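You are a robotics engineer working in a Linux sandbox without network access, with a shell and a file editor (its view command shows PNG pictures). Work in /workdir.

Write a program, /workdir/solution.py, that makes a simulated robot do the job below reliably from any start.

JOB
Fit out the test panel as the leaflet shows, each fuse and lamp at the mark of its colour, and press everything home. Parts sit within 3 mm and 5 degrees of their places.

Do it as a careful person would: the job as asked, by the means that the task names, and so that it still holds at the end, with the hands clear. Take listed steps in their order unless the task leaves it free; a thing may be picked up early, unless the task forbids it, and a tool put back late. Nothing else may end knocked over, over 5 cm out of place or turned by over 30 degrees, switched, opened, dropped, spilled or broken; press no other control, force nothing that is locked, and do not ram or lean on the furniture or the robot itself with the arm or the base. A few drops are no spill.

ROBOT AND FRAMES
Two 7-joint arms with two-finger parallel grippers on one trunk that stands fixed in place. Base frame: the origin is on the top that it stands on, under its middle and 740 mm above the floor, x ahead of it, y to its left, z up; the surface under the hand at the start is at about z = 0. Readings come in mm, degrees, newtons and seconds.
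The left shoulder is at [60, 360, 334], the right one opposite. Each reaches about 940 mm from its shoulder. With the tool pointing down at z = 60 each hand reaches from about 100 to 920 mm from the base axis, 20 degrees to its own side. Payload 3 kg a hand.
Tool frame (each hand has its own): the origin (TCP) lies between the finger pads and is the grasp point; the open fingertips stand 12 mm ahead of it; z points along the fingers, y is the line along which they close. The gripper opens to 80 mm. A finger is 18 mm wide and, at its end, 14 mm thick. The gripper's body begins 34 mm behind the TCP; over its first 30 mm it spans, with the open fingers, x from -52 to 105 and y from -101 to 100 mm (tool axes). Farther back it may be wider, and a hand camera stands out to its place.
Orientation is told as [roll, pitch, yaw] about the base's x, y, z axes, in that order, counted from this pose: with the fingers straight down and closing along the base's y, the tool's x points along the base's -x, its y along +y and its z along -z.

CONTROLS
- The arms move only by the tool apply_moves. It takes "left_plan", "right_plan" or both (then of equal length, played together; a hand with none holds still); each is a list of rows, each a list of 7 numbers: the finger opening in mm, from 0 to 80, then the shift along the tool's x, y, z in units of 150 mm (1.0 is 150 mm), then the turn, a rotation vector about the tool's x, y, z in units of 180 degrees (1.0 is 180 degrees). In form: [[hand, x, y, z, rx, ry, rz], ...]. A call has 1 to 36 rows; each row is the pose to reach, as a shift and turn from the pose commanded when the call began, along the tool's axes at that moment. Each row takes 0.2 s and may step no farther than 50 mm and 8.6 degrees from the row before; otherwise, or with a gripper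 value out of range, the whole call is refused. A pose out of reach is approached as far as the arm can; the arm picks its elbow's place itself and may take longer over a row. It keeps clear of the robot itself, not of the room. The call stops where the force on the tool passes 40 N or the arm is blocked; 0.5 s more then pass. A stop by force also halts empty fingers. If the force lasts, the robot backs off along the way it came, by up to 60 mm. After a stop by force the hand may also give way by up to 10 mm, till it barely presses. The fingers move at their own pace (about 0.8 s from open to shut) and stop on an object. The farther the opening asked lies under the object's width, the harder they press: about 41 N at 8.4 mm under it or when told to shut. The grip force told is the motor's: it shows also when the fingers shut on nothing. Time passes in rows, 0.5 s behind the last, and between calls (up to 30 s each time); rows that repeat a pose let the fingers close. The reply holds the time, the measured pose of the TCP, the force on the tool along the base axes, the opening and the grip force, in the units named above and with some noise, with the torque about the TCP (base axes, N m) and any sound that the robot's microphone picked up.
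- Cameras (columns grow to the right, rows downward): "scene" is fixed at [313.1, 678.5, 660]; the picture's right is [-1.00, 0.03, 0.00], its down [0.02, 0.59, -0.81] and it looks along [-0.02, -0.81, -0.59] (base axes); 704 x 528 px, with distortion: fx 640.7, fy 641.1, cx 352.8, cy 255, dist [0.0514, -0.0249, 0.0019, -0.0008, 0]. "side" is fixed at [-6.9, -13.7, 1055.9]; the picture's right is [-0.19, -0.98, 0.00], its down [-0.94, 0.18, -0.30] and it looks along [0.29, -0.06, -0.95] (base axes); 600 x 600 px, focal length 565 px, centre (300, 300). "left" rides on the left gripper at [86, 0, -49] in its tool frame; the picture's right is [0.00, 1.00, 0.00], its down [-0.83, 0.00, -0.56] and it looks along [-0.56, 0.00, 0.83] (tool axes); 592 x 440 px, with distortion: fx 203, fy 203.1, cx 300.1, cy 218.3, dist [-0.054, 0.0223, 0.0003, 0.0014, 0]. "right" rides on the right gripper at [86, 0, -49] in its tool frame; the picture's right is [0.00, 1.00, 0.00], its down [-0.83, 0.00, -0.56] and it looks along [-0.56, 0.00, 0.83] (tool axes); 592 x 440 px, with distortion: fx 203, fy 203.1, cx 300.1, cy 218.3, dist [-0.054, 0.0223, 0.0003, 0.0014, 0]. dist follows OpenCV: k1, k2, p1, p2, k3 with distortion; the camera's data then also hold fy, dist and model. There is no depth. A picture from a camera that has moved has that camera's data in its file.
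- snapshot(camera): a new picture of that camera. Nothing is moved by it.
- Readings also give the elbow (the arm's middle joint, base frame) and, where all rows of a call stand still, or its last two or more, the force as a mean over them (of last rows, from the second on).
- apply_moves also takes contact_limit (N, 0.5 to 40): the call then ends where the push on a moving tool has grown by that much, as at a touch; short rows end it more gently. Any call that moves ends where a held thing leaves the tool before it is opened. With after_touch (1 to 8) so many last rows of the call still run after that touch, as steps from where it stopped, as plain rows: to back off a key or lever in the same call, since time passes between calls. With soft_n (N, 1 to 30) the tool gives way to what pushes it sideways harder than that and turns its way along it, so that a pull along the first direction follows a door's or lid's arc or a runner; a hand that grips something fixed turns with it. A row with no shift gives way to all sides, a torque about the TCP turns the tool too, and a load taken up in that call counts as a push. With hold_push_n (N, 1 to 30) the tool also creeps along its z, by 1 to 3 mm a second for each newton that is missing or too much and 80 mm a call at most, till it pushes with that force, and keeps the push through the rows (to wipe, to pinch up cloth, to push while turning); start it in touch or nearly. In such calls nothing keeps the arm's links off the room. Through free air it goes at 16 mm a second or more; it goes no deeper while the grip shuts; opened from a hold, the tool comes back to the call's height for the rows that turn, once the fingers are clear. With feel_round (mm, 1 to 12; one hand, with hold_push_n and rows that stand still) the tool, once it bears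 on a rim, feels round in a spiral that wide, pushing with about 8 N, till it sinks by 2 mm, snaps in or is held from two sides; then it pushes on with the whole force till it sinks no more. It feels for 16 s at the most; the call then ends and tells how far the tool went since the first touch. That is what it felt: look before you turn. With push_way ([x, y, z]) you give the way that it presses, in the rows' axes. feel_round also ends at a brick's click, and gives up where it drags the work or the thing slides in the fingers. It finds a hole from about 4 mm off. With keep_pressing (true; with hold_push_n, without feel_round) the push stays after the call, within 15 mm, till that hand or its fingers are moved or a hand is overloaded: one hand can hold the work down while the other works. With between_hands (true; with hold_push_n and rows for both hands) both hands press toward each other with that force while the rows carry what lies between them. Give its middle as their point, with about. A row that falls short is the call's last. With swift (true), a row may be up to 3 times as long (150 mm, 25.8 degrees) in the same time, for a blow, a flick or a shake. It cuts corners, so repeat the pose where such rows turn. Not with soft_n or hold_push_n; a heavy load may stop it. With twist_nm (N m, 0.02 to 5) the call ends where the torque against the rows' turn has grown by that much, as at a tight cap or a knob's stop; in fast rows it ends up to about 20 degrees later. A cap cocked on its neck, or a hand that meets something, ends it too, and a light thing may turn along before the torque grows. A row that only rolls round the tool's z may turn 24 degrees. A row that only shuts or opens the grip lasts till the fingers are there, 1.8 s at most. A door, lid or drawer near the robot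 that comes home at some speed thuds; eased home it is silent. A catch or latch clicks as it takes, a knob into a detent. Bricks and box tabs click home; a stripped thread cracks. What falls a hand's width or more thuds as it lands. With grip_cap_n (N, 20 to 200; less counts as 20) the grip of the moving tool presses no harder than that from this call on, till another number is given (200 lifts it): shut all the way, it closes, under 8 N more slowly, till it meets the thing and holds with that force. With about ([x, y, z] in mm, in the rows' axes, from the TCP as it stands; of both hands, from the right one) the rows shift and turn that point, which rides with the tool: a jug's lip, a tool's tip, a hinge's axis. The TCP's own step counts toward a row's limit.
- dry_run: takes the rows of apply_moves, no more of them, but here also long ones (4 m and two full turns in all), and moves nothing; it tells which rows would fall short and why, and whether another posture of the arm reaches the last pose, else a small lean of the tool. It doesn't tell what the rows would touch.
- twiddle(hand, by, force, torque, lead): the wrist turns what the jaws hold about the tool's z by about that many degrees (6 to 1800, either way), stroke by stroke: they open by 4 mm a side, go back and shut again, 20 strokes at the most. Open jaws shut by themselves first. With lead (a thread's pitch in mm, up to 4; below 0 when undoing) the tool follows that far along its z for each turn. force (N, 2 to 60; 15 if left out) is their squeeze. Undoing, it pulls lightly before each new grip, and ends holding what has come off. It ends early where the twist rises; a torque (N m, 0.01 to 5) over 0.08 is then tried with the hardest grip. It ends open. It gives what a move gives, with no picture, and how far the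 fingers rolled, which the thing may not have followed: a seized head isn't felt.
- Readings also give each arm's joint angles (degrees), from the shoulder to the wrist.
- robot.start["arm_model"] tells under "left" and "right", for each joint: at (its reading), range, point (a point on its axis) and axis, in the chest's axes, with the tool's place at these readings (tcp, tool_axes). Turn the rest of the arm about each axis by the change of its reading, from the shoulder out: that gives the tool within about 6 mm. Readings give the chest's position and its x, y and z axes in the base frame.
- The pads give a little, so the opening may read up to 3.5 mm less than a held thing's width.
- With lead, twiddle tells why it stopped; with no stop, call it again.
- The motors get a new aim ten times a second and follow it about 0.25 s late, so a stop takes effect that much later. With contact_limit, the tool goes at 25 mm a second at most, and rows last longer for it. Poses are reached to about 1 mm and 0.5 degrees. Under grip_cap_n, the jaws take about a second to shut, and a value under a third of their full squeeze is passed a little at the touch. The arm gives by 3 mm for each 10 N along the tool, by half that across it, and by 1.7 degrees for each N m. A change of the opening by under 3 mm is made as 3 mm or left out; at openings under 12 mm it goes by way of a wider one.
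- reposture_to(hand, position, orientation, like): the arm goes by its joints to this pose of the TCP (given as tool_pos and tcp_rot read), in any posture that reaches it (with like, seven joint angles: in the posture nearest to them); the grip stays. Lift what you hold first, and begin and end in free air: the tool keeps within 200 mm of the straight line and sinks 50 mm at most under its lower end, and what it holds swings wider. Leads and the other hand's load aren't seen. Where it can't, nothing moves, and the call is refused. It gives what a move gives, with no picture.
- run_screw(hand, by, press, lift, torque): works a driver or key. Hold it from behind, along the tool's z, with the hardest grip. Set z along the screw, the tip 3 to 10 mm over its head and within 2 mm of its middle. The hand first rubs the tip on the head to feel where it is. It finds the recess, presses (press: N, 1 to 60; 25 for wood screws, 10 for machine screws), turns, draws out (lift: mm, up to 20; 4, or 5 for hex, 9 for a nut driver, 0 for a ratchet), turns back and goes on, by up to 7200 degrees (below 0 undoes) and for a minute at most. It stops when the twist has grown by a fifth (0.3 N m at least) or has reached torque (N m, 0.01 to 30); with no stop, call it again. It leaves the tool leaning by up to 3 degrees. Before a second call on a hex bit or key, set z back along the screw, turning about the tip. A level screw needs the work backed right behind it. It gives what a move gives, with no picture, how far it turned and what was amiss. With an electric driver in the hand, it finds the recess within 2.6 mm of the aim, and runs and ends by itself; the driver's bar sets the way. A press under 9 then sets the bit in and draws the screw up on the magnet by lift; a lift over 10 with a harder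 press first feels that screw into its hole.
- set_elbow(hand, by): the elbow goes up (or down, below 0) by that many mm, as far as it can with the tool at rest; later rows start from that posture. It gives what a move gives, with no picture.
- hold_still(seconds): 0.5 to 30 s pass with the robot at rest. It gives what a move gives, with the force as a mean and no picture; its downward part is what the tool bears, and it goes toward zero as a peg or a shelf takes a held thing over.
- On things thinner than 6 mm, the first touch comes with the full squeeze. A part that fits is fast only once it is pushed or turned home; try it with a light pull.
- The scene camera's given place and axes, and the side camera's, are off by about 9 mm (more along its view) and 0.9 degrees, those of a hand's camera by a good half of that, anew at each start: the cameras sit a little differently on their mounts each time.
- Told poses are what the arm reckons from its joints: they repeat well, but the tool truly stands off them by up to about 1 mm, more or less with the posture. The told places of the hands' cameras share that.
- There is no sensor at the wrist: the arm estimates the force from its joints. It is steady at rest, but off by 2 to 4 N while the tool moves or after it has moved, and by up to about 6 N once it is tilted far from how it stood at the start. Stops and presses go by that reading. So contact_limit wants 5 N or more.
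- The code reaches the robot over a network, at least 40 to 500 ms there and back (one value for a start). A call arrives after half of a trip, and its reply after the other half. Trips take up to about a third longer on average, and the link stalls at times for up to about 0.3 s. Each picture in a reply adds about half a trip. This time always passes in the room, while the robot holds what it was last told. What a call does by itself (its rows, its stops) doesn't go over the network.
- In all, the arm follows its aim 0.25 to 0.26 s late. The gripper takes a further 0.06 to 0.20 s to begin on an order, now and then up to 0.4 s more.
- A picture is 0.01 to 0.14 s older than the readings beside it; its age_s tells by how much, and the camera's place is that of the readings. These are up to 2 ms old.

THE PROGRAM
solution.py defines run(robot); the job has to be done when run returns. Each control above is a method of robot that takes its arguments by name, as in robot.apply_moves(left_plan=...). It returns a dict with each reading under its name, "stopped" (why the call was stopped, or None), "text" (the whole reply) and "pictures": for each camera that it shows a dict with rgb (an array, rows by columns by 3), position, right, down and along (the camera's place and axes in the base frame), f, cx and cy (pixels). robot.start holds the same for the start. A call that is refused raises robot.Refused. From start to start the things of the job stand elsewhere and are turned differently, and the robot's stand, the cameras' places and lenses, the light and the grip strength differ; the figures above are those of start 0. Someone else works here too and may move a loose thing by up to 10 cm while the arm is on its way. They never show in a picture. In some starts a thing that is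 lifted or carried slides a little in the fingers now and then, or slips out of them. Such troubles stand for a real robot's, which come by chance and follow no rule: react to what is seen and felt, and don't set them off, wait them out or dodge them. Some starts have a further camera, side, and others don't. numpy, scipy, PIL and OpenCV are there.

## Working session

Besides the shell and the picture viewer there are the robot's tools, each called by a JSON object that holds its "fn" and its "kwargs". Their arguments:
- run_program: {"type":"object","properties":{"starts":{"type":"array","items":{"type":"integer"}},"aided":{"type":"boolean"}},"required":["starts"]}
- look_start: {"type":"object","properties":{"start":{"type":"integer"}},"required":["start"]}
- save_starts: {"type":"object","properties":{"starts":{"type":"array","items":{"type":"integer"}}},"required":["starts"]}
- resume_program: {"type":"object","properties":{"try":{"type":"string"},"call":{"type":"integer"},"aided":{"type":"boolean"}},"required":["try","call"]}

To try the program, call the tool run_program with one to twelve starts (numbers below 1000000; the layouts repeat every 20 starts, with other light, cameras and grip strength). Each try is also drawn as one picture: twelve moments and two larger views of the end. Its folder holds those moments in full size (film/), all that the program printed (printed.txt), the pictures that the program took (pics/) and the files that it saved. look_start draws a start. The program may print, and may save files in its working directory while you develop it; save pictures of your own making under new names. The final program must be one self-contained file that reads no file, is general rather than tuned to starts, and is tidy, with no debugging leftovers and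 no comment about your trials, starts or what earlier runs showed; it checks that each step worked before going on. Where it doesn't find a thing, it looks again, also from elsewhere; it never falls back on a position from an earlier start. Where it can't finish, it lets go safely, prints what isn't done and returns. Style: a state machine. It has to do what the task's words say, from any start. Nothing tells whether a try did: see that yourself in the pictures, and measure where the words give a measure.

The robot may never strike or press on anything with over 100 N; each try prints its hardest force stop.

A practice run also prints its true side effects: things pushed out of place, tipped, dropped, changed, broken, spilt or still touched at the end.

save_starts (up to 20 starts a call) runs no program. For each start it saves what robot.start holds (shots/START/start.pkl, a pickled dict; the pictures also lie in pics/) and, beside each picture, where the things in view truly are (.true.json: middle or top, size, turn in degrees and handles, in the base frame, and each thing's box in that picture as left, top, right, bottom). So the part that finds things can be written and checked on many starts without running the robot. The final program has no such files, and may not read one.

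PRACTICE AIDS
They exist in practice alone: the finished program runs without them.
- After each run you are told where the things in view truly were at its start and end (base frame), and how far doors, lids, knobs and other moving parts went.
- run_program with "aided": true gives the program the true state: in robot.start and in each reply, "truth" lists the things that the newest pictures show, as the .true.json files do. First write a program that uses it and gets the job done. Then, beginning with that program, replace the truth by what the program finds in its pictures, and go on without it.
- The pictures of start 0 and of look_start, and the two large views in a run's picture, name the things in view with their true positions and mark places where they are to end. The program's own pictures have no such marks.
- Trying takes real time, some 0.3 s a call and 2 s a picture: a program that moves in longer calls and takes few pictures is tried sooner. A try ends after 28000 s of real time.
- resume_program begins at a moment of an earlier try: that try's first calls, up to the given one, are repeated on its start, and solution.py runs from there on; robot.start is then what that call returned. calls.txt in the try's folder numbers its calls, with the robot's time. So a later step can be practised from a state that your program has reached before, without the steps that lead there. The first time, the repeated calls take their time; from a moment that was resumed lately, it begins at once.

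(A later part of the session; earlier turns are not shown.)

```bash
cd /workdir; cat src/c_view.py src/d_find.py
```

```text
# ---------------------------------------------------------------- pictures

def camera_frame(picture):
    pose = np.eye(4)
    axes = np.column_stack([picture['right'], picture['down'], picture['along']])
    pose[:3, :3] = Rotation.from_matrix(axes).as_matrix()
    pose[:3, 3] = picture['position']
    return pose


def sample(image, pixels):
    """Bilinear values of an image at a 2-D array of pixel positions."""
    return cv2.remap(image, pixels.astype(np.float32), None, cv2.INTER_LINEAR, borderMode=cv2.BORDER_REPLICATE)


def colour_map(rgb, white, colour):
    """How well each pixel matches a colour, from 0 to 1. Vivid colours go by their hue, which glare leaves alone."""
    def ramp(value, zero, one):
        return np.clip((value - zero) / (one - zero), 0, 1)

    balanced = np.moveaxis(rgb / white, -1, 0)
    red, green, blue = balanced
    hue = np.degrees(np.arctan2(np.sqrt(3) * (green - blue), 2 * red - green - blue))
    chroma = np.ptp(balanced, axis=0)
    saturation = chroma / (balanced.max(0) + 0.04)
    red, green, blue = np.log(balanced + 0.04)
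    redness, warmth, light = red - green, red - blue, green - np.median(green)
    dark = ramp(light, -0.1, -0.85) * ramp(redness, 0.65, 0.5)
    if colour == 'red':
        match = ramp(np.abs(hue), 16, 11) * np.maximum(ramp(saturation, 0.42, 0.55), ramp(chroma, 0.25, 0.4))
    elif colour == 'orange':
        match = ramp(np.abs(hue - 21), 11, 6) * np.maximum(ramp(saturation, 0.57, 0.7), ramp(chroma, 0.28, 0.4))
    elif colour == 'yellow':
        match = ramp(np.abs(hue - 56), 20, 14) * ramp(saturation, 0.33, 0.45)
    elif colour == 'blue':
        match = ramp(warmth, 0.05, -0.4)
    elif colour == 'white':
        match = ramp(warmth, 0.38, 0.2) * ramp(light, -0.9, -0.3)
    elif colour == 'brown':
        match = dark
    elif colour == 'maroon':
        match = dark * ramp(redness, 0.2, 0.34)
    elif colour == 'black':
        match = 0.6 * (dark + ramp(np.abs(warmth), 0.45, 0.2) * ramp(light, 0.1, -0.5))
    else:
        match = ramp(np.abs(warmth), 0.45, 0.12)
    return match.astype(np.float32)


@dataclass
class Camera:
    """What is known of a hand camera: its told seat on the tool, the error of that, and its colour cast."""
    seat: np.ndarray
    error: np.ndarray
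    white: np.ndarray


class View:
    """A picture of a hand camera."""

    def __init__(self, picture, camera, opening):
        self.camera = camera
        self.rgb = cv2.GaussianBlur(picture['rgb'].astype(np.float32), (0, 0), 0.6)
        self.size = np.array(self.rgb.shape[1::-1])
        self.focal = np.array([picture['f'], picture.get('fy', picture['f'])])
        self.centre = np.array([picture['cx'], picture['cy']])
        self.dist = np.array(picture.get('dist', np.zeros(5)), float)
        self.told = camera_frame(picture)
        self.tool = self.told @ inv(camera.seat)
        self.hand = Body(hand_solids(round(opening)), self.tool)
        self.maps = {}

    @property
    def pose(self):
        return self.told @ self.camera.error

    def lens(self, points):
        """Pixels of points given in the camera's own frame."""
        x, y = np.moveaxis(points[..., :2] / np.maximum(points[..., 2:], 1), -1, 0).clip(-2.5, 2.5)
        k1, k2, p1, p2, k3 = self.dist
        r = x * x + y * y
        bend = 1 + r * (k1 + r * (k2 + r * k3))
        return np.stack([x * bend + 2 * p1 * x * y + p2 * (r + 2 * x * x),
                         y * bend + p1 * (r + 2 * y * y) + 2 * p2 * x * y], -1) * self.focal + self.centre

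    def project(self, points):
        return self.lens(placed(inv(self.pose), points))

    def ground(self, pixels, height):
        """Where the lines of sight through the pixels meet a level plane."""
        flat = (np.reshape(pixels, (-1, 1, 2)) - self.centre) / self.focal
        flat = cv2.undistortPoints(flat, np.eye(3), self.dist).reshape(-1, 2)
        rays = np.c_[flat, np.ones(len(flat))] @ self.pose[:3, :3].T
        eye = self.pose[:3, 3]
        return eye + rays * ((height - eye[2]) / np.minimum(rays[:, 2:], -0.05))

    def shows(self, points, others=()):
        """Which of the points lie in the picture, covered neither by the hand nor by the other bodies."""
        pixels = self.project(points)
        seen = ((pixels > 6) & (pixels < self.size - 6)).all(1)
        for body, margin in [(self.hand, 1.5)] + [(other, 0.7) for other in others]:
            seen &= ~hidden(points, self.pose[:3, 3], body, margin)
        return seen

    @cached_property
    def free(self):
        """A map that is 1 where the hand is not in the way."""
        columns, rows = np.meshgrid(*(np.arange(1.5, n, 4) for n in self.size))
        points = self.ground(np.stack([columns, rows], -1), self.pose[2, 3] - 300)
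        free = ~hidden(points, self.pose[:3, 3], self.hand, 2).reshape(rows.shape)
        return cv2.resize(free.astype(np.float32), tuple(self.size))

    def likeness(self, colour, known=()):
        """A map, from 0 to 1, of how well each pixel matches a colour, leaving out known things of that colour."""
        if colour not in self.maps:
            self.maps[colour] = colour_map(self.rgb, self.camera.white, colour) * self.free
        match = self.maps[colour].copy()
        for body in known:
            for solid in body.solids:
                seen = placed(inv(self.pose) @ body.pose, solid.points)
                if (solid.colour == colour or {solid.colour, colour} == {'white', 'grey'}) and seen[:, 2].min() > 20:
                    cv2.fillConvexPoly(match, cv2.convexHull(self.lens(seen).round().astype(np.int32)), 0)
        return match


@dataclass
class Outline:
    """Points on a body's visible edges, in its own frame, with their outward normals in the picture."""
    points: np.ndarray
    normals: np.ndarray
    solid: np.ndarray

    def only(self, keep):
        return Outline(self.points[keep], self.normals[keep], self.solid[keep])


def outline(view, body, others=(), gap=2.5):
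    to_camera = inv(view.pose) @ body.pose
    starts, ends, owner = [], [], []
    for index, solid in enumerate(body.solids):
        if not solid.traced:
            continue
        seen = placed(to_camera, solid.points)
        flat = (seen[:, :2] / np.maximum(seen[:, 2:], 1)).astype(np.float32)
        size = solid.rings.shape[1]
        loops = [cv2.convexHull(flat, returnPoints=False).ravel()]
        for rim in solid.rims:
            first = rim % len(solid.rings) * size
            ring = np.arange(first, first + size)
            loops.append(ring if cv2.contourArea(flat[ring], True) > 0 else ring[::-1])
        for a, b in sorted({pair for loop in loops for pair in zip(loop, np.roll(loop, -1))}):
            starts.append(solid.points[a])
            ends.append(solid.points[b])
            owner.append(index)
    starts, steps = np.array(starts), np.array(ends) - starts
    lengths = norm(view.lens(placed(to_camera, starts + steps)) - view.lens(placed(to_camera, starts)), axis=1)
    lengths = lengths.clip(1e-6, 600)
    marks = np.arange(gap / 2, lengths.sum(), gap)
    edge = np.searchsorted(np.cumsum(lengths), marks).clip(0, len(lengths) - 1)
    points = starts[edge] + steps[edge] * (1 - (np.cumsum(lengths)[edge] - marks) / lengths[edge])[:, None]
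    along = view.lens(placed(to_camera, points + 0.01 * steps[edge])) - view.lens(placed(to_camera, points))
    normals = along[:, ::-1] * (1, -1) / (norm(along, axis=1, keepdims=True) + 1e-12)
    world = placed(body.pose, points)
    keep = view.shows(world, others) & ~hidden(world, view.pose[:3, 3], body, -0.25)
    return Outline(points, normals, np.array(owner)[edge]).only(keep)


def find_edges(view, pixels, normals, reach):
    """The offset along each normal to the nearest clear edge, and a weight from 0 to 1 for its contrast."""
    offsets = np.arange(-reach - 1.25, reach + 1.26, 0.25)
    profile = sample(view.rgb, pixels[:, None] + normals[:, None] * offsets[:, None])
    profile *= 6 / np.sqrt(profile.mean((1, 2), keepdims=True) + 20)
    slope = cv2.GaussianBlur(norm(profile[:, 6:] - profile[:, :-6], axis=2), (9, 1), 1.5)
    offsets = offsets[3:-3]
    left, peak, right = slope[:, :-2], slope[:, 1:-1], slope[:, 2:]
    merit = peak * ((peak >= left) & (peak >= right)) * np.exp(-0.5 * (offsets[1:-1] / reach) ** 2)
    rows, best = np.arange(len(pixels)), merit.argmax(1)
    left, peak, right = left[rows, best], peak[rows, best], right[rows, best]
    fine = 0.125 * np.clip((left - right) / (left - 2 * peak + right - 1e-9), -1, 1)
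    return offsets[best + 1] + fine, np.clip((peak - 2) / 10, 0, 1) * (merit[rows, best] > 0)


def fit_edges(traces, to_camera, spread, reaches):
    """Parameters, near zero within `spread`, that lay outlines on the edges in their pictures.

    `traces` pairs views with outlines; to_camera(parameters, view) carries an outline into a camera's frame.
    Also returns the share of the outline that ends up on an edge.
    """
    traces = [(view, line) for view, line in traces if len(line.points)]
    spread = np.array(spread, float)
    values = np.zeros(len(spread))
    total = sum(len(line.points) for _, line in traces)
    if total < 12:
        return values, 0.0
    noise = 0.3 * np.sqrt(total / (25 * len(traces)) + 1)

    def pixels(scaled):
        return [view.lens(placed(to_camera(scaled * spread, view), line.points)) for view, line in traces]

    normals = np.vstack([line.normals for _, line in traces])
    for reach in reaches:
        now = pixels(values)
        found = [find_edges(view, at, line.normals, reach) for (view, line), at in zip(traces, now)]
        offset, weight = np.hstack(found)
        goal = (np.vstack(now) * normals).sum(1) + offset

        def misses(scaled):
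            return (np.vstack(pixels(scaled)) * normals).sum(1) - goal

        def residuals(scaled):
            miss, soft = misses(scaled), reach / 4
            return np.r_[np.sign(miss) * soft * np.sqrt(np.log1p((miss / soft) ** 2)) * weight / noise, scaled]

        values = least_squares(residuals, values, max_nfev=6, x_scale='jac').x
    return values * spread, float(np.mean(np.minimum(2 * weight, 1) * (np.abs(misses(values)) < 0.7)))


def fit_pose(views, body, spread, others=(), reaches=(3, 2, 1.5), pivot=None, within=np.inf):
    """The body with its pose refined against the pictures, and the share of its outline that they bear out.

    `spread` tells how far it may be off: shifts along and turns about the axes of the pivot (by default the base
    axes at its middle). Only edges `within` that distance of the pivot count.
    """
    pivot = frame(body.middle) if pivot is None else pivot
    traces = []
    for view in views:
        line = outline(view, body, others)
        traces.append((view, line.only(norm(placed(body.pose, line.points) - pivot[:3, 3], axis=1) < within)))
    backs = {view: inv(view.pose) for view in views}
    change, support = fit_edges(traces, lambda x, view: backs[view] @ nudged(body.pose, x, pivot), spread, reaches)
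    return Body(body.solids, nudged(body.pose, change, pivot)), support


# ---------------------------------------------------------------- finding things

class Contrast:
    """Scores a pose of a part by how much better its colours fit just inside its outline than just outside."""

    def __init__(self, solids, views, known):
        self.views = views
        self.colours = np.array([solid.colour or '' for solid in solids])
        self.maps = {(view, colour): view.likeness(colour, known)
                     for view in views for colour in set(self.colours) - {''}}

    def nearest(self, point):
        ranges = {view: norm(view.pose[:3, 3] - point) for view in self.views if view.shows(point[None])[0]}
        return [view for view in sorted(ranges, key=ranges.get)[:3] if ranges[view] < 1.5 * min(ranges.values())]

    def __call__(self, body, views, others=(), shifts=np.zeros((1, 3)), depth=2.5):
        """A score for each shift of the body. Stretches in front of known things of its colour tell nothing."""
        total, untold, length = *np.zeros((2, len(shifts))), 3
        for view in views:
            line = outline(view, body, others, gap=3)
            for index in np.unique(line.solid[self.colours[line.solid] != '']):
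                piece = line.only(line.solid == index)
                pixels = view.project(placed(body.pose, piece.points) + shifts[:, None])
                colour, out = self.colours[index], depth * piece.normals
                coloured = sample(view.maps[colour], pixels - out).sum(1)
                if index == 0 or colour != self.colours[0]:
                    inside, outside = (sample(self.maps[view, colour], pixels + way).sum(1) for way in (-out, out))
                    total += inside - outside
                    untold += coloured - inside
                    length += len(piece.points)
                else:
                    total += coloured - len(piece.points)
        return total / np.maximum(length - untold, 0.6 * length)

    def score(self, body, views, others=()):
        """How well the pictures bear a pose out, by colours and by edges; details count for it or against it."""
        merit, length = 0, 3
        for view in views:
            line = outline(view, body, others)
            if len(line.points):
                offset, weight = find_edges(view, view.project(placed(body.pose, line.points)), line.normals, 1.5)
                detail = line.solid > 0
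                merit += (np.minimum(2 * weight, 1) * (np.abs(offset) < 0.7) - 0.3 * detail).sum()
                length += max((~detail).sum(), 0.7 * len(detail))
        return float(self(body, views, others)[0] + merit / length) / 2


def sighting(kind, body, views, others, slack, floor=None):
    """(score, body): a part fitted to the pictures from a pose that is right within about `slack`.

    Its height and tilt stay as they are, unless there are several pictures and floor(points) tells the height of
    the floor: then it is taken to rest squarely on that, or to lean on something if that fits clearly better.
    """
    contrast = Contrast(kind.solids, views, others)

    def fitted(start, loose):
        spin = 4 if kind.period or 20 < tilt_of(start.pose) < 160 else 0.01
        spread, found = (slack, slack, *((slack, 4, 4) if loose else (0.01,) * 3), spin), start
        for reaches in ((4, 3), (2, 1.5)):
            found, _ = fit_pose(views, found, spread, others, reaches)
        found.level = start.level and not loose
        return contrast.score(found, views, others) / kind.plain, found

    if not floor or len(views) < 2:
        shifts = np.array(list(product(range(-6, 7), range(-6, 7), [0])))
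        centred = shifted(body.pose, *shifts[contrast(body, views, others, shifts).argmax()])
        score, elsewhere = fitted(Body(kind.solids, centred, body.level), loose=False)
        return max(fitted(body, loose=False), (score - 0.05, elsewhere), key=lambda entry: entry[0])
    score, leaning = fitted(body, loose=True)
    sunk = (floor(leaning.points) - leaning.points[:, 2]).max() > 4
    return max(fitted(kind.settled(leaning, floor(leaning.middle)), loose=False),
               (score - 0.06 - 0.15 * sunk, kind.unspun(leaning)), key=lambda entry: entry[0])


def likely_spots(contrast, spots, blur):
    """Of a grid of points, those where the part's colour stands out; what lies beyond its far edge is left out."""
    match, seen = np.zeros((2, *spots.shape[:2]), np.float32)
    for view in contrast.views:
        pixels = view.project(spots)
        weight = sample(view.free, pixels) * ((pixels > 0) & (pixels < view.size)).all(-1)
        eye = view.pose[:3, 3]
        rays = spots - eye
        weight *= eye[0] + rays[..., 0] * (BOARD_TOP - eye[2]) / rays[..., 2] < spots[..., 0].max()
        weight *= (200 / norm(rays, axis=-1)) ** 3
        match += weight * sample(contrast.maps[view, contrast.colours[0]], pixels)
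        seen += weight
    match /= seen + 0.02
    merit = cv2.GaussianBlur(match, (0, 0), blur) - cv2.GaussianBlur(match, (0, 0), 5 * blur)
    found = []
    while len(found) < 24 and merit.max() > 0.1:
        best = spots[np.unravel_index(merit.argmax(), merit.shape)]
        found.append(best)
        merit[np.abs(spots - best)[..., :2].max(-1) < 16] = 0
    return found


def find_part(kind, views, stances, area, floor, known, hunches=()):
    """Sightings (score, body) of a part of this kind, best first.

    `stances` are the poses in which it may rest on a level floor, floor(points) gives that floor's height, and
    `area` is the lowest and highest (x, y) to search; `hunches` are further poses to try. If nothing fits well,
    leaning poses are tried.
    """
    contrast = Contrast(kind.solids, views, known)
    step = 3
    grid = np.stack(np.meshgrid(*(np.arange(low, high, step) for low, high in zip(*area)), 0.0), -1)[:, :, 0]
    grid[..., 2] = floor(grid)
    around = np.arange(-12, 12.1, 3)
    shifts = np.array(list(product(around, around, (0, 8, 16))))

    def best_of(poses, most):
        """Sightings from the poses that fit best once they are shifted a little."""
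        rough, tried = [], []
        for pose in poses:
            body = Body(kind.solids, pose)
            scores = contrast(body, contrast.nearest(body.middle), shifts=shifts)
            rough.append((scores.max(), Body(kind.solids, shifted(pose, *shifts[scores.argmax()]))))
        rough.sort(key=lambda entry: -entry[0])
        for score, body in rough:
            alike = any(norm(body.middle - other.middle) < 14 and norm(turn_between(body.pose, other.pose)) < 50
                        for other in tried)
            if score > 0.5 * rough[0][0] and len(tried) < most and not alike:
                tried.append(body)
        return [sighting(kind, body, contrast.nearest(body.middle), known, 4, floor) for body in tried]

    def poses_in(stance):
        middle = placed(stance, kind.solids[0].middle)
        yaws = range(0, (kind.period or 1) if abs(stance[2, 2]) > 0.99 else 360, 15)
        spots = likely_spots(contrast, grid + (0, 0, middle[2]), kind.solids[0].radius / 5 / step)
        return [frame(spot, yaw) @ shifted(stance, *-middle) for spot, yaw in product(spots, yaws)]

    upright, *fallen = map(poses_in, stances)
    groups = [upright, sum(fallen, [])] + [[pose] for pose in hunches]
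    sightings = sorted((entry for poses in groups for entry in best_of(poses, 12)), key=lambda entry: -entry[0])
    if sightings and sightings[0][0] < 0.75:
        leans = list(product((-40, -20, 0, 20, 40), repeat=2))
        sightings += best_of([nudged(body.pose, np.array([0, 0, 0, *lean, 0.0]), frame(body.middle))
                              for (_, body), lean in product(sightings[:4], leans)], 4)
    return sorted(sightings, key=lambda entry: -entry[0])


def marks_in(view):
    """For each colour, the pixels at the middles of the patches that could be a mark of the panel."""
    found = {}
    for colour in COLOURS:
        _, _, stats, middles = cv2.connectedComponentsWithStats((view.likeness(colour) > 0.5).astype(np.uint8))
        found[colour] = []
        for size, middle in zip(stats[1:, cv2.CC_STAT_AREA], middles[1:]):
            here, right, below = view.ground(middle + [(0, 0), (1, 0), (0, 1)], PANEL_TOP)
            if 300 < size * norm(np.cross(right - here, below - here)) < 1000:
                found[colour].append(here)
    return found


def panel_guesses(view):
    """(mark colours, pose) that the panel could have, from any two colour patches at about the right distance."""
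    found, eye = marks_in(view), view.pose[:3, 3]
    for marks, (one, other) in product(permutations(COLOURS), combinations(range(3), 2)):
        for first, second in product(found[marks[one]], found[marks[other]]):
            scale = norm(first - second) / (COLUMNS[one] - COLUMNS[other])
            if abs(scale - 1) < 0.2:
                pose = frame(eye + (first - eye) / scale, heading(first - second) - 90)
                pose = pose @ frame((-MARK_X, -COLUMNS[one], 0))
                if view.shows(placed(pose, [(MARK_X, y, 0) for y in COLUMNS])).all():
                    yield marks, pose


def find_panel(views, fitted=()):
    """(panel, mark colours), or None if it is not seen. `fitted` are the parts that are on it, in its own frame."""
    best, best_support = None, 0.55
    for view in views:
        for marks, pose in panel_guesses(view):
            panel, pivot = Body(fittings(marks), pose), pose @ frame((MARK_X, COLUMNS[1], 0))
            for reaches, within in (((4, 3), 80), ((4, 3), 140), ((3, 2, 1.5), np.inf)):
                parts = [Body(part.solids, panel.pose @ part.pose) for part in fitted]
                panel, support = fit_pose([view], panel, (8, 8, 8, 1, 1, 2), parts, reaches, pivot, within)
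                if support < 0.4:
                    break
            if support > best_support:
                best, best_support = (panel, marks), support
    return best


def calibrate(camera, views, panel):
    """Finds the error of a camera's seat, and its white, from pictures of the panel from different sides.

    Returns the panel as this camera places it, and how well the pictures agree with that.
    """
    spread = np.array([5, 5, 8, 1, 1, 1, 8, 8, 1, 0.1, 0.1, 2])
    corners = np.array(list(product((-60, 60), (-120, 120), (0,))))

    def to_camera(x, view):
        return inv(view.told @ nudged(camera.error, x[:6], camera.error)) @ nudged(panel.pose, x[6:], panel.pose)

    def adopt(x):
        camera.error = nudged(camera.error, x[:6], camera.error)
        return Body(panel.solids, nudged(panel.pose, x[6:], panel.pose))

    seen = {view: view.project(placed(found[0].pose, corners)) for view in views
            if (found := find_panel([view])) and norm((found[0].pose - panel.pose)[:2, 3]) < 35}
    if len(seen) < 2:
        return panel, 0.0

    def misses(x):
        return np.hstack([(view.lens(placed(to_camera(x, view), corners)) - seen[view]).ravel() for view in seen]
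                         + [x / spread])

    panel = adopt(least_squares(misses, 0 * spread, loss='soft_l1').x)
    change, support = fit_edges([(view, outline(view, panel, gap=4)) for view in views], to_camera, spread,
                                (3, 2, 1.5, 1.5))
    panel = adopt(change)
    porcelain = placed(panel.pose, [(FUSE_X, y, 9) for y in COLUMNS])
    whites = [sample(view.rgb, view.project(porcelain)[None])[0][view.shows(porcelain)] for view in views]
    camera.white = np.median(np.vstack(whites + [camera.white]), axis=0)
    return panel, support
```

```bash
cd /workdir; cat src/e_arm.py; cat dev/harness.py; cat dev/build.sh
```

```text
# ---------------------------------------------------------------- moving

class Relief:
    """The heights of known things, as a map with one cell a millimetre."""
    CORNER, SIZE = np.array([-100, -900]), np.array([1000, 1800])

    def __init__(self, bodies):
        self.maps = {0: np.zeros(self.SIZE, np.float32)}
        pieces = [placed(body.pose, solid.points) for body in bodies for solid in body.solids]
        for points in sorted(pieces, key=lambda points: points[:, 2].max()):
            cells = (points[:, :2] - self.CORNER).round().astype(np.int32)
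            cv2.fillConvexPoly(self.maps[0], cv2.convexHull(cells[:, ::-1].copy()), float(points[:, 2].max()))

    def under(self, points, margin=0):
        """The greatest height within the margin of each point."""
        if margin not in self.maps:
            self.maps[margin] = cv2.dilate(self.maps[0], np.ones((2 * margin + 1,) * 2, np.uint8))
        cells = (points[..., :2] - self.CORNER).round().astype(int).clip(0, self.SIZE - 1)
        return self.maps[margin][cells[..., 0], cells[..., 1]]

    def gap(self, points, margin):
        return (points[..., 2] - self.under(points, margin)).min(-1)


class Stuck(Exception):
    """An arm cannot get out of the way."""


class Arm:
    """One arm. `pose` is where its tool reads, `aim` where it is commanded to be."""

    def __init__(self, robot, side):
        self.robot, self.side = robot, side
        self.sign = 1 if side == 'left' else -1
        self.shoulder = np.array([60, 360 * self.sign])
        self.rest = self.lookout(370, 420 * self.sign)
        self.easy = None        # its joint angles when it first came to rest
        self.clicks = 0
        self.read(robot.start)
        self.aim, self.asked = self.pose, min(self.opening, 80)
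        picture = robot.start['pictures'][side]
        self.camera = Camera(inv(self.pose) @ camera_frame(picture), np.eye(4), np.ones(3))

    def read(self, reply):
        self.pose = tool_frame(reply[f'{self.side}_tool_pos'], *reply[f'{self.side}_tcp_rot'][::-1])
        self.opening = reply[f'{self.side}_opening']
        self.joints = np.array(reply[f'{self.side}_joint angles'])
        self.stopped = bool(reply['stopped'])
        self.clicks += any(line.startswith('heard') and 'snap' in line for line in reply['text'].splitlines())

    def rows(self, poses):
        back = inv(self.aim)
        rows = [[self.asked, *(back @ pose)[:3, 3] / 150, *turn_between(self.aim, pose) / 180] for pose in poses]
        return {f'{self.side}_plan': np.array(rows, float).tolist()}

    def play(self, poses, **options):
        """Plays rows. Small misses are mostly noise, so they move the reckoned aim only in part."""
        self.read(self.robot.apply_moves(**self.rows(poses), **options))
        last = poses[-1]
        miss = np.r_[(inv(last) @ self.pose)[:3, 3], turn_between(last, self.pose)]
        self.aim = self.pose if self.stopped or np.abs(miss).max() > 1 else nudged(last, 0.3 * miss, last)

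    def move(self, target, step=40, **options):
        """Goes straight to a pose; tells whether it got there."""
        turn = np.abs(tool_angles(target) - tool_angles(self.aim)).sum()
        path = tool_path(self.aim, target, int(max(norm((target - self.aim)[:3, 3]) / step, turn / 7.5)) + 1)
        leg = path[:22]
        self.play([*leg, leg[-1]], **options)
        if self.stopped or norm((leg[-1] - self.pose)[:3, 3]) > 6 or norm(turn_between(self.pose, leg[-1])) > 3:
            return False
        return len(leg) == len(path) or self.move(target, step, **options)

    def feel(self, target, step=5, limit=8):
        """As move, but it stops at a touch."""
        return self.move(target, step, contact_limit=limit)

    def rise(self, height):
        return self.move(shifted(self.aim, z=height), step=15)

    def set_fingers(self, opening):
        self.asked = min(opening, 80)
        self.play([self.aim] * 3)

    def push_down(self, force, rows, **options):
        self.play([self.aim] * rows, hold_push_n=force, push_way=(-self.aim[2, :3]).tolist(), **options)

    def ease(self):
        """Takes most of the push off the tool."""
        self.push_down(5, 6, soft_n=3)

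    def is_at(self, pose):
        return norm((self.pose - pose)[:3, 3]) < 10 and norm(turn_between(self.pose, pose)) < 5

    def unwind(self):
        """Rises, and goes to rest by its joints, into the posture that it first had there."""
        outward = self.aim[:2, 3] - self.shoulder
        if not self.rise(max(0, self.rest[2, 3] - self.aim[2, 3])):
            self.move(shifted(self.aim, *50 * outward / norm(outward), self.rest[2, 3] - self.aim[2, 3]))
        posture = {} if self.easy is None else {'like': self.easy.tolist()}
        with suppress(self.robot.Refused):
            self.read(self.robot.reposture_to(hand=self.side, position=self.rest[:3, 3].tolist(),
                                              orientation=tool_angles(self.rest)[::-1].tolist(), **posture))
            self.aim = self.pose

    def reaches(self, stops):
        """Whether the arm could go through these poses in turn."""
        path = [pose for start, end in zip([self.aim, *stops], stops) for pose in tool_path(start, end, 3)]
        try:
            return 'every row is in reach' in self.robot.dry_run(**self.rows(path))['text']
        except self.robot.Refused:
            return False

    def look(self):
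        return View(self.robot.snapshot(camera=self.side)['pictures'][self.side], self.camera, self.opening)

    def lookout(self, x, y, z=240):
        return tool_frame((x, y, z), pitch=25)

    def strain(self, tools):
        """How awkward poses of the tool are for this arm; infinite if too far turned or too near the other arm."""
        yaw, pitch, roll = tool_angles(tools)
        wrist = tools[..., :2, 3] - 300 * tools[..., :2, 2]
        reach, across = norm(wrist - self.shoulder, axis=-1), -self.sign * tools[..., 1, 3]
        cost = np.abs(reach - reach.clip(330, 620)) + 3 * np.maximum(315 - reach, 0) + np.maximum(across - 125, 0)
        cost += 0.5 * np.abs(pitch - 15) + 0.2 * np.abs(yaw) + np.abs(roll)
        clear = np.maximum(across, -self.sign * wrist[..., 1]) < 200
        return np.where(clear & (np.abs(yaw) < 155) & (np.abs(pitch - 15) < 60) & (np.abs(roll) < 25), cost, np.inf)


# ---------------------------------------------------------------- planning

SPARE_AT_PLACE = 8      # how much wider than the part the fingers open to let go
LAST_RESORT = 1000      # the cost of a poor grip or a narrow margin, good enough for a detour only


@dataclass
class Route:
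    """How a part is to be moved: by which arm, held how, and to which pose."""
    arm: Arm
    grip: np.ndarray        # the tool in the part's frame
    width: float
    opening: float          # of the fingers on their way down
    goal: np.ndarray


def hand_at(tool, opening):
    return placed(tool, hand_points(round(min(opening, 80)))[0])


def crowding(tool, opening, relief):
    """A cost for the hand being close to things; infinite where it would touch them."""
    points = hand_at(tool, opening)
    return next((cost for margin, room, cost in ((6, 4, 0), (3, 2.5, 12), (2, 1, 40), (1, 0.5, LAST_RESORT))
                 if relief.gap(points, margin) > room), np.inf)


def corners_clear(tools, width, relief):
    """A quick first test of many poses of the hand."""
    corners = hand_points(round(width))[1]
    return np.hstack([relief.gap(corners @ some[:, :3, :3].swapaxes(1, 2) + some[:, None, :3, 3], 1) > 0.5
                      for some in np.array_split(tools, len(tools) // 4000 + 1)])


@lru_cache
def grips_of(kind):
    """Ways to hold a part, by its sides or by its ends: arrays of costs, tool poses in its frame, and widths."""
    holds = [(15 * rank + 4 * abs(x) + 60 * (width > 50), tool_frame((x, 0, height), turn), width)
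             for (turn, width), (rank, height), x in product(kind.widths.items(), enumerate(kind.grips), kind.offsets)]
    heights = Body(kind.solids, np.eye(4)).points[:, 2]
    length = np.ptp(heights)
    holds += [(60, frame((0, 0, heights.min() + length / 2), roll=roll), length) for roll in (-90, 90)]
    leans = [(1.5 * back ** 2 + LAST_RESORT * bool(back > 6 or aside), frame(pitch=pitch) @ frame((aside, 0, -back)))
             for pitch, back, aside in product(range(-180, 180, 5), (0, 3, 6, 9), (0, -6, 6))]
    (costs, holds, widths), (extras, leans) = (map(np.array, zip(*entries)) for entries in (holds, leans))
    return (costs[:, None] + extras).ravel(), (holds[:, None] @ leans).reshape(-1, 4, 4), widths.repeat(len(leans))


class Planner:
    """Finds the handiest way to move a part.

    `stages` are lists of goals, as (cost, pose). The first is the part's home; a goal of a later stage is a detour
    and counts only if a way leads on from it to the stage before. reaches(arm, poses) tries a path without moving.
    The search is best-first: each step yields (cost, next step), so slow checks are made only on leading routes.
    """
    MOST_EFFORT = 40000

    def __init__(self, kind, stages, relief, arms, reaches):
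        self.kind, self.relief, self.arms, self.reaches = kind, relief, arms, reaches
        self.stages = [tuple(map(np.array, zip(*goals))) for goals in stages]
        self.costs, self.grips, self.widths = grips_of(kind)
        self.known_costs, self.in_reach, self.way_on = {}, {}, {}
        self.effort = 0

    def route(self, body, stage, failed=()):
        """The best route to a stage, or None. Picks like the `failed` ones, given as (arm, tool), come last."""
        order = count()
        queue = [(0, next(order), self.picks(body, stage, failed))]
        while queue and self.effort < self.MOST_EFFORT:
            self.effort += 1
            step = heapq.heappop(queue)[2]
            if isinstance(step, Route):
                return step
            for cost, onward in step:
                if cost < (np.inf if stage else LAST_RESORT):
                    heapq.heappush(queue, (cost, next(order), onward))
        return None

    def place_costs(self, stage, arm, grip):
        if (stage, arm, grip) not in self.known_costs:
            extras, goals = self.stages[stage]
            self.known_costs[stage, arm, grip] = extras + arm.strain(goals @ self.grips[grip])
        return self.known_costs[stage, arm, grip]

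    def picks(self, body, stage, failed):
        tools = body.pose @ self.grips
        clear = corners_clear(tools, self.widths.min(), self.relief)
        for rank, arm in enumerate(self.arms):
            costs = self.costs + arm.strain(tools) + 10 * rank
            for tool in (tool for other, tool in failed if other is arm):
                costs += 80 * ((tools[:, :3, :3] * tool[:3, :3]).sum((1, 2)) > 2.93)
            grips = np.flatnonzero(clear & (costs < np.inf))
            grips = grips[costs[grips].argsort()]
            yield 0, self.in_turn(costs, body, stage, arm, grips)

    def in_turn(self, costs, body, stage, arm, grips):
        for grip in grips[:1]:
            yield (costs[grip] + self.place_costs(stage, arm, grip).min(),
                   self.places(costs[grip], body, stage, arm, grip))
            yield costs[grip], self.in_turn(costs, body, stage, arm, grips[1:])

    def places(self, cost, body, stage, arm, grip):
        pick, width, goals = body.pose @ self.grips[grip], self.widths[grip], self.stages[stage][1]
        costs = self.place_costs(stage, arm, grip)
        fitting = np.flatnonzero(costs < np.inf)
        fitting = fitting[corners_clear(goals[fitting] @ self.grips[grip], width, self.relief)]
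        if len(fitting):
            extra, opening = min((crowding(pick, width + spare, self.relief) + extra, min(width + spare, 80))
                                 for spare, extra in ((14, 0), (7, 35), (5, LAST_RESORT)))
            if extra < np.inf and not body.contains(hand_at(pick, opening), 1.5).any():
                for goal in fitting:
                    total, route = cost + extra + costs[goal], Route(arm, self.grips[grip], width, opening, goals[goal])
                    yield total, self.room(total, route, pick, stage, goal)

    def room(self, cost, route, pick, stage, goal):
        cost += crowding(route.goal @ route.grip, route.width + SPARE_AT_PLACE, self.relief)
        yield cost, self.way(cost, route, pick, stage, goal)

    def way(self, cost, route, pick, stage, goal):
        place = route.goal @ route.grip
        if (self.can_go(route.arm, pick) and self.can_go(route.arm, place) and self.can_go(route.arm, pick, place)
                and (stage == 0 or self.leads_on(stage, goal))):
            yield cost, route

    def can_go(self, arm, *tools):
        """Whether the arm can dip to these poses in turn; poses much alike get the same answer."""
        key = (arm, *np.hstack([np.r_[tool[:3, 3] / 20, tool_angles(tool) / 5] for tool in tools]).round())
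        if key not in self.in_reach:
            self.effort += 40
            path = [shifted(tool, z=z) for tool in tools for z in (80, 0, 80)]
            self.in_reach[key] = self.reaches(arm, path[:-1])
        return self.in_reach[key]

    def leads_on(self, stage, goal):
        if (stage, goal) not in self.way_on:
            self.effort += 200
            body = Body(self.kind.solids, self.stages[stage][1][goal])
            self.way_on[stage, goal] = self.route(self.kind.settled(body, self.relief.under(body.middle)), stage - 1)
        return self.way_on[stage, goal] is not None


# ======== development harness (not part of the final program)
import pickle, time, traceback, sys, resource
np.set_printoptions(precision=1, suppress=True, linewidth=200)
class Log:
    n=0; f=None
    def append(s,e): s.f=s.f or open('log.pkl','wb'); pickle.dump(e,s.f); s.f.flush(); s.n+=1
    def __len__(s): return s.n
LOG=Log(); TXT=open('log.txt','w',1)
def log(*a): TXT.write(' '.join(f'{x:.2f}' if isinstance(x,(float,np.floating)) else str(x) for x in a)+'\n')
def six(T): return np.r_[T[:3,3],Rotation.from_matrix(T[:3,:3]).as_rotvec(degrees=True)]
def tool6(T): return np.r_[T[:3,3],tool_angles(T)]
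NOW={'state':'','t':0,'n':0,'truth':None}
class Spy:
    def __init__(s,robot): s._r=robot; s.start=robot.start; s.Refused=robot.Refused
    def __getattr__(s,name):
        def call(**kw):
            r=(name=='apply_moves' and HOOK and HOOK(s._r,kw)) or getattr(s._r,name)(**kw); NOW['n']+=1; NOW['t']=r.get('t',NOW['t']); NOW['truth']=r.get('truth',NOW['truth'])
            if name=='apply_moves':
                side='left' if 'left_plan' in kw else 'right'; NOW['read']=r
                ex=[l for l in r['text'].split('\n') if not l.startswith(('t:','left_','right_','chest','right joints','left joints'))]
                log('     mv',NOW['n'],side[0],len(kw[side+'_plan']),{k:v for k,v in kw.items() if 'plan' not in k and k!='push_way'} or '',np.array(r[side+'_tool_pos']),np.array(r[side+'_tcp_rot']),'F',np.array(r[side+'_contact_force']),'w',r[side+'_opening'],'J',np.array(r[side+'_joint angles']).round().astype(int),' | '.join(ex)[:160])
            elif name=='reposture_to': log('     REPOSTURE',kw['hand'],r['text'].split('\n')[-1][:100] if r['stopped'] else ''); PATH and PATH[-1].append(('','R'))
            elif name=='dry_run': log('     dry',r['text'][:100].replace('\n',' '))
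            elif name=='snapshot':
                LOG.append((NOW['state'],dict(pictures=r['pictures'],read=NOW.get('read'),n=NOW['n'],truth=r.get('truth'),job=snap(NOW.get('job'))))); log('     pic',len(LOG)-1)
            return r
        return call
HOOK=None
def snap(j):
    if j is None or j.panel is None: return None
    return dict(board=j.board.pose,holders=[(k,h.pose) for h in j.holders for k,p in enumerate(j.parts) if p.kind.holder is h.solids],panel=j.panel.pose,marks=[q.colour for q in j.panel.solids if q.colour in COLOURS and q.traced],held=j.held,side=j.arm.side,
      parts=[(p.body and p.body.pose,p.body and p.body.level,p.home) for p in j.parts],sure=[p.sure for p in j.parts],part=j.parts.index(j.part) if j.part else None,
      cams={a.side:(a.camera.seat,a.camera.error,a.camera.white) for a in j.arms},opening=j.arm.opening)
def wrap(cls,name,after):
    f=getattr(cls,name)
    def g(self,*a,**k):
        r=f(self,*a,**k); after(self,r,*a); return r
    setattr(cls,name,g)
_fit=fit_pose
def fit_pose(*a,**k):
    r=_fit(*a,**k); NOW['sup']=r[1]; return r
_sight=sighting
def sighting(*a,**k):
    r=_sight(*a,**k); NOW['score']=r[0]; return r
wrap(Job,'measure_held',lambda s,r,v:log('   held',r,six(frame(yaw=-tool_angles(v.tool)[0])@shifted(v.tool,*-v.tool[:3,3])@s.held)))
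wrap(Job,'measure_panel',lambda s,r,v,p:log('   panel',r,six(s.panel.pose)[[0,1,2,5]],'seat',s.seat()[:3,3]))
wrap(Job,'off_seat',lambda s,r,b:log('   off_seat',np.array(r),'sup',NOW['sup']))
wrap(Job,'lose',lambda s,r,p:(log('   lose',p.kind.name,NOW['score']),PATH[-1].append(('','!'))))
def where(b): return f"({b.middle[0]:.0f},{b.middle[1]:.0f},{b.middle[2]:.0f} t{tilt_of(b.pose):.0f} h{heading(b.pose[:3,2 if 45<tilt_of(b.pose)<135 else 0]):.0f}{'' if b.level else '~'})"
wrap(Job,'follow',lambda s,r,v:log('   follow',len(v),where(r[1]),'off',norm(r[1].middle-s.part.body.middle),'score',r[0]))
_spot=Job.spot_missing
def spot_missing(s,*a,**k):
    miss=[p for p in s.parts if not p.body]; _spot(s,*a,**k)
    for p in miss:
        log('   found',p.kind.name,p.body and where(p.body))
        if PATH and p.body and p is s.part: PATH[-1].append(('',where(p.body)))
Job.spot_missing=spot_missing
wrap(Job,'taken',lambda s,r,b:log('   taken score',NOW['score']))
_route=Planner.route; DEPTH=[0]
def route(s,body,stage,*a):
    n=NOW['n']; DEPTH[0]+=1
    try: r=_route(s,body,stage,*a)
    finally: DEPTH[0]-=1
    if not DEPTH[0]: log('   route',where(body),'stage',stage,'dry',NOW['n']-n,'effort',s.effort,r and (r.arm.side,round(r.width),round(r.opening),tool6(body.pose@r.grip).round(),tool6(r.goal@r.grip).round()))
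    return r
Planner.route=route
wrap(Job,'calibrate_camera',lambda s,r,a,v:log('   cal',a.side,r,six(a.camera.error),six(s.panel.pose),a.camera.white))
PATH=[]
def _state(name):
    f=getattr(Job,name)
    def g(self):
        NOW['state']=f"{self.part.kind.name if self.part else ''} {name}"; NOW['job']=self; t=time.process_time()
        log('##',NOW['state'],'t',NOW['t'],'call',NOW['n'])
        if name=='next_part': PATH.append([])
        elif PATH: PATH[-1].append((self.part.kind.name if self.part else '',name))
        r=f(self); log('   cpu',time.process_time()-t)
        if STOP and STOP(self,name,r): return State.DONE
        return r
    setattr(Job,name,g)
STOP=None
for _s in State:
    if _s is not State.DONE: _state(_s.name.lower())
VERBOSE=130
LET=dict(plan='P',search='S',approach='A',grasp='G',lift='L',carry='C',align='a',press='p',release='r',verify='v',set_down='D',put_back='B',dropped='X',find_panel_again='F',finish='Z')
NORMAL='plan approach grasp lift carry align press release verify'.split()
def run(robot):
    LOG.append(('start',robot.start))
    try: Job(Spy(robot)).run()
    except Exception: print(traceback.format_exc()[-900:])
    for p in PATH:
        if p and [n for _,n in p] not in (NORMAL,['finish'],['finish','R'],['plan','R']+NORMAL[1:]):
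            t=p[0][0]+': '+''.join(LET.get(n,n) for _,n in p).replace('PAGLC','+').replace('aprv','=')
            log('PATH',t); print(t if len(t)<VERBOSE else t[:VERBOSE-20]+'...'+t[-17:])
    log('MEM',resource.getrusage(resource.RUSAGE_SELF).ru_maxrss/1e3,'CPU',time.process_time())
#!/bin/bash
# build.sh [extra dev files]: clean program when called with "clean"
cd /workdir
if [ "$1" = clean ]; then cat src/*.py > solution.py; else cat src/*.py dev/harness.py "$@" > solution.py; fi
python -c "import ast;ast.parse(open('solution.py').read())" && wc -l solution.py
```

```bash
cd /workdir; grep -n -E "PATH" runs/029_start62/log.txt; grep -n -E "^##|pic|follow|route|found|lose|taken" runs/029_start62/log.txt | awk '/cover/{c++} 1' | sed -n '/fuse cover/,$p' | cut -c1-200 | sed -n 1,140p; cat dev/z12.py dev/z8.py dev/r.py
```

```text
859:PATH fuse cover: PAGLXPS(407,183,28 t90 h-92)PAGPAPA!PS(399,197,40 t81 h-96~)PAPA!PS(399,197,40 t81 h-96~)PAPA!PS(399,197,39 t81 h-96~)PAPA!PS(399,197,41 t77 h-96~)PAPAGPAPA!PS(399,197,39 t81 h-96~)PAPA!PS(399,197,39 t81 h-96~)PAPA!PS(399,197,39 t81 h-96~)PAPA!PS(399,197,39 t81 h-96~)PAPZ
50:   found fuse cover (399,159,33 t0 h-180)
51:   found fuse cover (399,224,33 t0 h-0)
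52:   found fuse cover (399,95,33 t0 h180)
53:   found blue lamp (204,159,41 t0 h-0)
54:   found yellow lamp (204,224,41 t0 h0)
55:   found red lamp (204,95,41 t0 h-0)
56:   found small capacitor (325,-435,44 t0 h0)
57:   found big capacitor (326,-357,52 t0 h-0)
58:   found knob (410,-395,29 t0 h0)
59:   found relay (235,-435,53 t0 h-0)
60:   found relay (235,-355,53 t0 h-0)
62:##  next_part t 64.10 call 43
64:## blue fuse plan t 64.10 call 43
68:   route (279,224,23 t0 h-0) stage 0 dry 3 effort 265 ('left', 13, 27, array([282., 224.,  35.,  -0.,  25.,   0.]), array([ 242., -114.,   67.,    0.,   25.,    0.]))
70:## blue fuse approach t 64.10 call 46
72:     pic 17
73:   follow 1 (279,224,23 t0 h-0) off 0.41 score 0.89
75:## blue fuse grasp t 90.00 call 48
78:     pic 18
81:   taken score 0.82
83:## blue fuse lift t 95.30 call 52
86:     pic 19
89:## blue fuse carry t 98.30 call 55
92:## blue fuse align t 101.30 call 56
93:     pic 20
97:     pic 21
102:## blue fuse press t 105.30 call 60
108:## blue fuse release t 112.70 call 63
112:## blue fuse verify t 115.90 call 65
113:     pic 22
117:## blue fuse next_part t 115.90 call 66
119:## yellow fuse plan t 115.90 call 66
123:   route (280,94,23 t0 h4) stage 0 dry 3 effort 200 ('left', 13, 27, array([280.,  94.,  29.,   4.,  -0.,  -0.]), array([239., -56.,  61.,   0.,   0.,   0.]))
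125:## yellow fuse approach t 115.90 call 69
127:     pic 23
128:   follow 1 (279,94,23 t0 h0) off 0.66 score 0.86
130:## yellow fuse grasp t 119.10 call 71
133:     pic 24
136:   taken score 0.65
138:## yellow fuse lift t 124.90 call 75
141:     pic 25
144:## yellow fuse carry t 128.00 call 78
147:## yellow fuse align t 130.80 call 79
148:     pic 26
152:     pic 27
157:## yellow fuse press t 136.50 call 83
163:## yellow fuse release t 144.00 call 86
167:## yellow fuse verify t 147.20 call 88
168:     pic 28
172:## yellow fuse next_part t 147.20 call 89
174:## red fuse plan t 147.20 call 89
178:   route (279,159,23 t0 h0) stage 0 dry 3 effort 226 ('left', 13, 27, array([279., 159.,  32.,   0.,   5.,   0.]), array([240.,   2.,  64.,  -0.,   5.,   0.]))
180:## red fuse approach t 147.20 call 92
182:     pic 29
183:   follow 1 (278,159,23 t0 h-0) off 0.97 score 0.81
185:## red fuse grasp t 150.50 call 94
188:     pic 30
191:   taken score 0.60
193:## red fuse lift t 156.40 call 98
196:     pic 31
199:## red fuse carry t 159.90 call 101
202:## red fuse align t 163.00 call 102
203:     pic 32
207:     pic 33
212:## red fuse press t 168.70 call 106
218:## red fuse release t 176.00 call 109
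222:## red fuse verify t 178.80 call 111
223:     pic 34
227:## red fuse next_part t 178.80 call 112
229:## fuse cover plan t 178.80 call 112
233:   route (399,159,33 t0 h-180) stage 0 dry 3 effort 128 ('left', 34, 48, array([399., 159.,  43.,   0.,  15.,  -0.]), array([ 240., -114.,   67.,    0.,   15.,    0.]))
235:## fuse cover approach t 178.80 call 115
237:     pic 35
238:   follow 1 (399,160,33 t0 h180) off 0.37 score 0.95
240:## fuse cover grasp t 181.80 call 117
243:     pic 36
246:   taken score 0.81
248:## fuse cover lift t 187.10 call 121
251:     pic 37
254:## fuse cover carry t 190.20 call 124
257:## fuse cover align t 193.90 call 125
258:     pic 38
262:     pic 39
267:## fuse cover press t 199.50 call 129
273:## fuse cover release t 208.50 call 132
277:## fuse cover verify t 211.70 call 134
278:     pic 40
282:## fuse cover next_part t 211.70 call 135
284:## fuse cover plan t 211.70 call 135
288:   route (399,224,33 t0 h-0) stage 0 dry 3 effort 144 ('left', 34, 48, array([399., 224.,  43.,  -0.,  15.,   0.]), array([239., -56.,  67.,   0.,  15.,   0.]))
290:## fuse cover approach t 211.70 call 138
293:     pic 41
294:   follow 1 (399,224,33 t0 h0) off 0.26 score 0.99
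296:## fuse cover grasp t 216.40 call 141
299:     pic 42
302:   taken score 0.80
304:## fuse cover lift t 221.40 call 145
307:     pic 43
309:## fuse cover dropped t 224.40 call 148
312:## fuse cover plan t 225.90 call 149
314:## fuse cover search t 225.90 call 149
317:     pic 44
319:     pic 45
321:     pic 46
322:   found fuse cover (407,183,28 t90 h-92)
324:## fuse cover plan t 230.90 call 156
325:   route (407,183,28 t90 h-92) stage 1 dry 0 effort 2044 None
335:   route (407,183,28 t90 h-92) stage 2 dry 9 effort 1077 ('left', 42, 56, array([407., 183.,  31.,  -2.,  15.,   0.]), array([355., 389.,  20.,   0.,  15.,   0.]))
337:## fuse cover approach t 230.90 call 165
339:     pic 47
341:     pic 48
343:     pic 49
344:   follow 3 (407,183,28 t91 h-92~) off 0.92 score 0.70
346:## fuse cover grasp t 247.50 call 171
349:     pic 50
354:## fuse cover plan t 270.90 call 177
355:   route (407,183,28 t91 h-92~) stage 1 dry 0 effort 1908 None
367:   route (407,183,28 t91 h-92~) stage 2 dry 11 effort 1399 ('left', 73, 80, array([407., 173.,  30.,  88.,  14.,  -1.]), array([353., 380.,  20.,   0.,  15.,   0.]))
369:## fuse cover approach t 270.90 call 188
371:     pic 51
374:     pic 52
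376:     pic 53
377:   follow 3 (401,209,37 t92 h84~) off 28.41 score 0.70
379:## fuse cover plan t 279.90 call 195
387:   route (401,209,37 t92 h84~) stage 1 dry 7 effort 867 ('left', 73, 80, array([402., 220.,  37.,  83.,  57.,  -0.]), array([389., 214.,  43., -90., -35.,   0.]))
389:## fuse cover approach t 279.90 call 202
391:     pic 54
394:     pic 55
396:     pic 56
397:   follow 3 (401,210,39 t89 h84~) off 1.99 score 0.35
398:   lose fuse cover 0.88
400:## fuse cover plan t 300.80 call 209
402:## fuse cover search t 300.80 call 209
405:     pic 57
407:     pic 58
409:     pic 59
410:   found fuse cover (399,197,40 t81 h-96~)
412:## fuse cover plan t 309.20 call 216
421:   route (399,197,40 t81 h-96~) stage 1 dry 8 effort 1303 ('left', 73, 80, array([398., 187.,  44.,  84., -11.,  -0.]), array([354., 377.,  39., -90.,  70.,   0.]))
423:## fuse cover approach t 309.20 call 224
# z12 run:index ... : crop with the outline of the part in work as the NEXT snapshot has it; prints the truth
exec(open('/workdir/dev/r.py').read())
ims=[]
for a in sys.argv[1:]:
    run,i=a.split('/'); run=run.replace(':','_start'); i,_,k=i.partition('+'); i=int(i); j,v=restore(run,i); j2,_=restore(run,i+int(k or 0))
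    b=j2.part.body
    if b is None: b=Body(j.part.kind.solids,frame((245,-85,40)))
    t=[q for q in v.truth or [] if j.part.kind.name.split()[-1] in q['name'] and norm(np.array(q.get('middle',(0,0,0)))[:2]-b.middle[:2])<45]
    if t: print(a,[(q['middle'],q.get('turn'),q.get('tilt')) for q in t])
    ims.append(draw(v,[b],(),size=300,pad=35,gap=4))
sheet(ims,min(5,len(ims)))
# replay a search: run tagwords...
exec(open('/workdir/dev/r.py').read())
def where(b): return f"({b.middle[0]:.0f},{b.middle[1]:.0f},{b.middle[2]:.0f} t{tilt_of(b.pose):.0f} h{heading(b.pose[:3,2 if 45<tilt_of(b.pose)<135 else 0]):.0f}{'' if b.level else '~'})"
run=sys.argv[1]; idx=tags(run,*sys.argv[2].split(','))[int(sys.argv[3]):int(sys.argv[4])]
j,_=restore(run,idx[-1]); views=[restore(run,i)[1] for i in idx]
miss=[p for p in j.parts if not p.body]
_fp=find_part
def find_part(k,*a):
    r=_fp(k,*a); print(k.name,[(round(s,2),where(b)) for s,b in r[:3]]); return r
j.spot_missing(views,j.board_area(100),True); print([(p.kind.name,p.body and where(p.body)) for p in miss])
import pickle,glob,sys,time,types
exec(''.join(open(f).read() for f in sorted(glob.glob('/workdir/src/*.py'))))
np.set_printoptions(precision=2,suppress=True,linewidth=170)
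_L={}
def logof(run):
    if run not in _L:
        if len(_L)>2: _L.clear()
        f=open(f'/workdir/runs/{run}/log.pkl','rb'); L=[]
        try:
            while True: L.append(pickle.load(f))
        except EOFError: pass
        _L[run]=L[0] if isinstance(L[0],list) else L
    return _L[run]
def restore(run,i):
    tag,r=logof(run)[i]; s=r['job']; j=Job.__new__(Job)
    side,p=list(r['pictures'].items())[0]
    j.panel=Body(fittings(tuple(s['marks'])),s['panel']); j.parts=parts_list(s['marks']); j.holders=[Body(j.parts[k].kind.holder,p) for k,p in s.get('holders',[])]; j.board=Body([BOARD],s.get('board',s['panel'])); j.lost_near=None; j.failed=[]
    for q,(pose,level,home) in zip(j.parts,s['parts']): q.body=None if pose is None else Body(q.kind.solids,pose); q.home=home; q.body and setattr(q.body,"level",level)
    j.part=None if s['part'] is None else j.parts[s['part']]; j.held=s['held']
    j.arm=types.SimpleNamespace(opening=s['opening'],side=side)
    v=View(p,Camera(*s['cams'][side]),s['opening']); v.raw=p['rgb']; v.tag=tag; v.i=i; v.truth=r.get('truth')
    return j,v
def tags(run,*words): return [i for i,(t,r) in enumerate(logof(run)) if all(w in t for w in words) and r.get('job')]
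def draw(v,bodies,others=(),size=400,pad=10,centre=None,r=None,gap=2.5,text=''):
    u=[v.project(placed(b.pose,outline(v,b,others,gap).points)) for b in bodies];u=np.vstack(u)
    c=(u.min(0)+u.max(0))/2 if centre is None else np.array(centre);r=r or np.ptp(u,axis=0).max()/2+pad;sc=size/(2*r)
    A=np.array([[-sc,0,size/2+sc*c[0]],[0,-sc,size/2+sc*c[1]]])
    im=cv2.warpAffine(v.raw[...,::-1].copy(),A,(size,size),flags=cv2.INTER_CUBIC)
    for q in u@A[:,:2].T+A[:,2]: cv2.rectangle(im,(int(q[0]),int(q[1])),(int(q[0])+1,int(q[1])+1),(0,255,0),-1)
    cv2.putText(im,f'{v.i} {text}',(3,12),0,0.45,(255,255,255),1)
    return im
def sheet(ims,n=4,f='/workdir/pics/a.png'):
    ims=list(ims);ims+=[ims[0]*0]*(-len(ims)%n)
    cv2.imwrite(f,np.vstack([np.hstack(ims[i:i+n]) for i in range(0,len(ims),n)]))
def six(T): return np.r_[T[:3,3],Rotation.from_matrix(T[:3,:3]).as_rotvec(degrees=True)]
```

```bash
cd /workdir; sed -n 346,354p runs/029_start62/log.txt | cut -c1-220; python dev/z12.py 029:62/47+3 029:62/49+1 029:62/50 029:62/51+3 029:62/52+2 029:62/53+1 029:62/54 029:62/57+3 029:62/58+2 029:62/59+1
```

```text
## fuse cover grasp t 247.50 call 171
     mv 172 l 3  [407.5 183.3  71.7] [ 1.2 13.9 -1.7] F [ 1.9 -0.8  0.4] w 56.60 J [ 85  22 -54 147  38  40  -4] 
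     mv 173 l 10 {'contact_limit': 10} [407.8 183.2  30.2] [ 1.2 13.9 -1.7] F [ 2.3 -0.9  2.6] w 56.60 J [ 78  29 -45 144  47  38 -10] 
     pic 50
     mv 175 l 3  [407.8 183.   30.3] [ 1.1 13.9 -1.8] F [ 2.3 -1.5  2.5] w 28.60 J [ 78  29 -45 144  47  38 -11] 
     mv 176 l 3  [407.8 183.1  30.2] [ 1.1 13.9 -1.8] F [ 1.6 -1.4  2.3] w 56.60 J [ 78  29 -45 144  47  38 -11] 
     mv 177 l 4  [407.8 183.2  72.3] [ 1.2 13.9 -1.8] F [ 0.7  1.3 -0.6] w 56.60 J [ 85  22 -54 146  37  40  -4] 
   cpu 0.13
## fuse cover plan t 270.90 call 177
```

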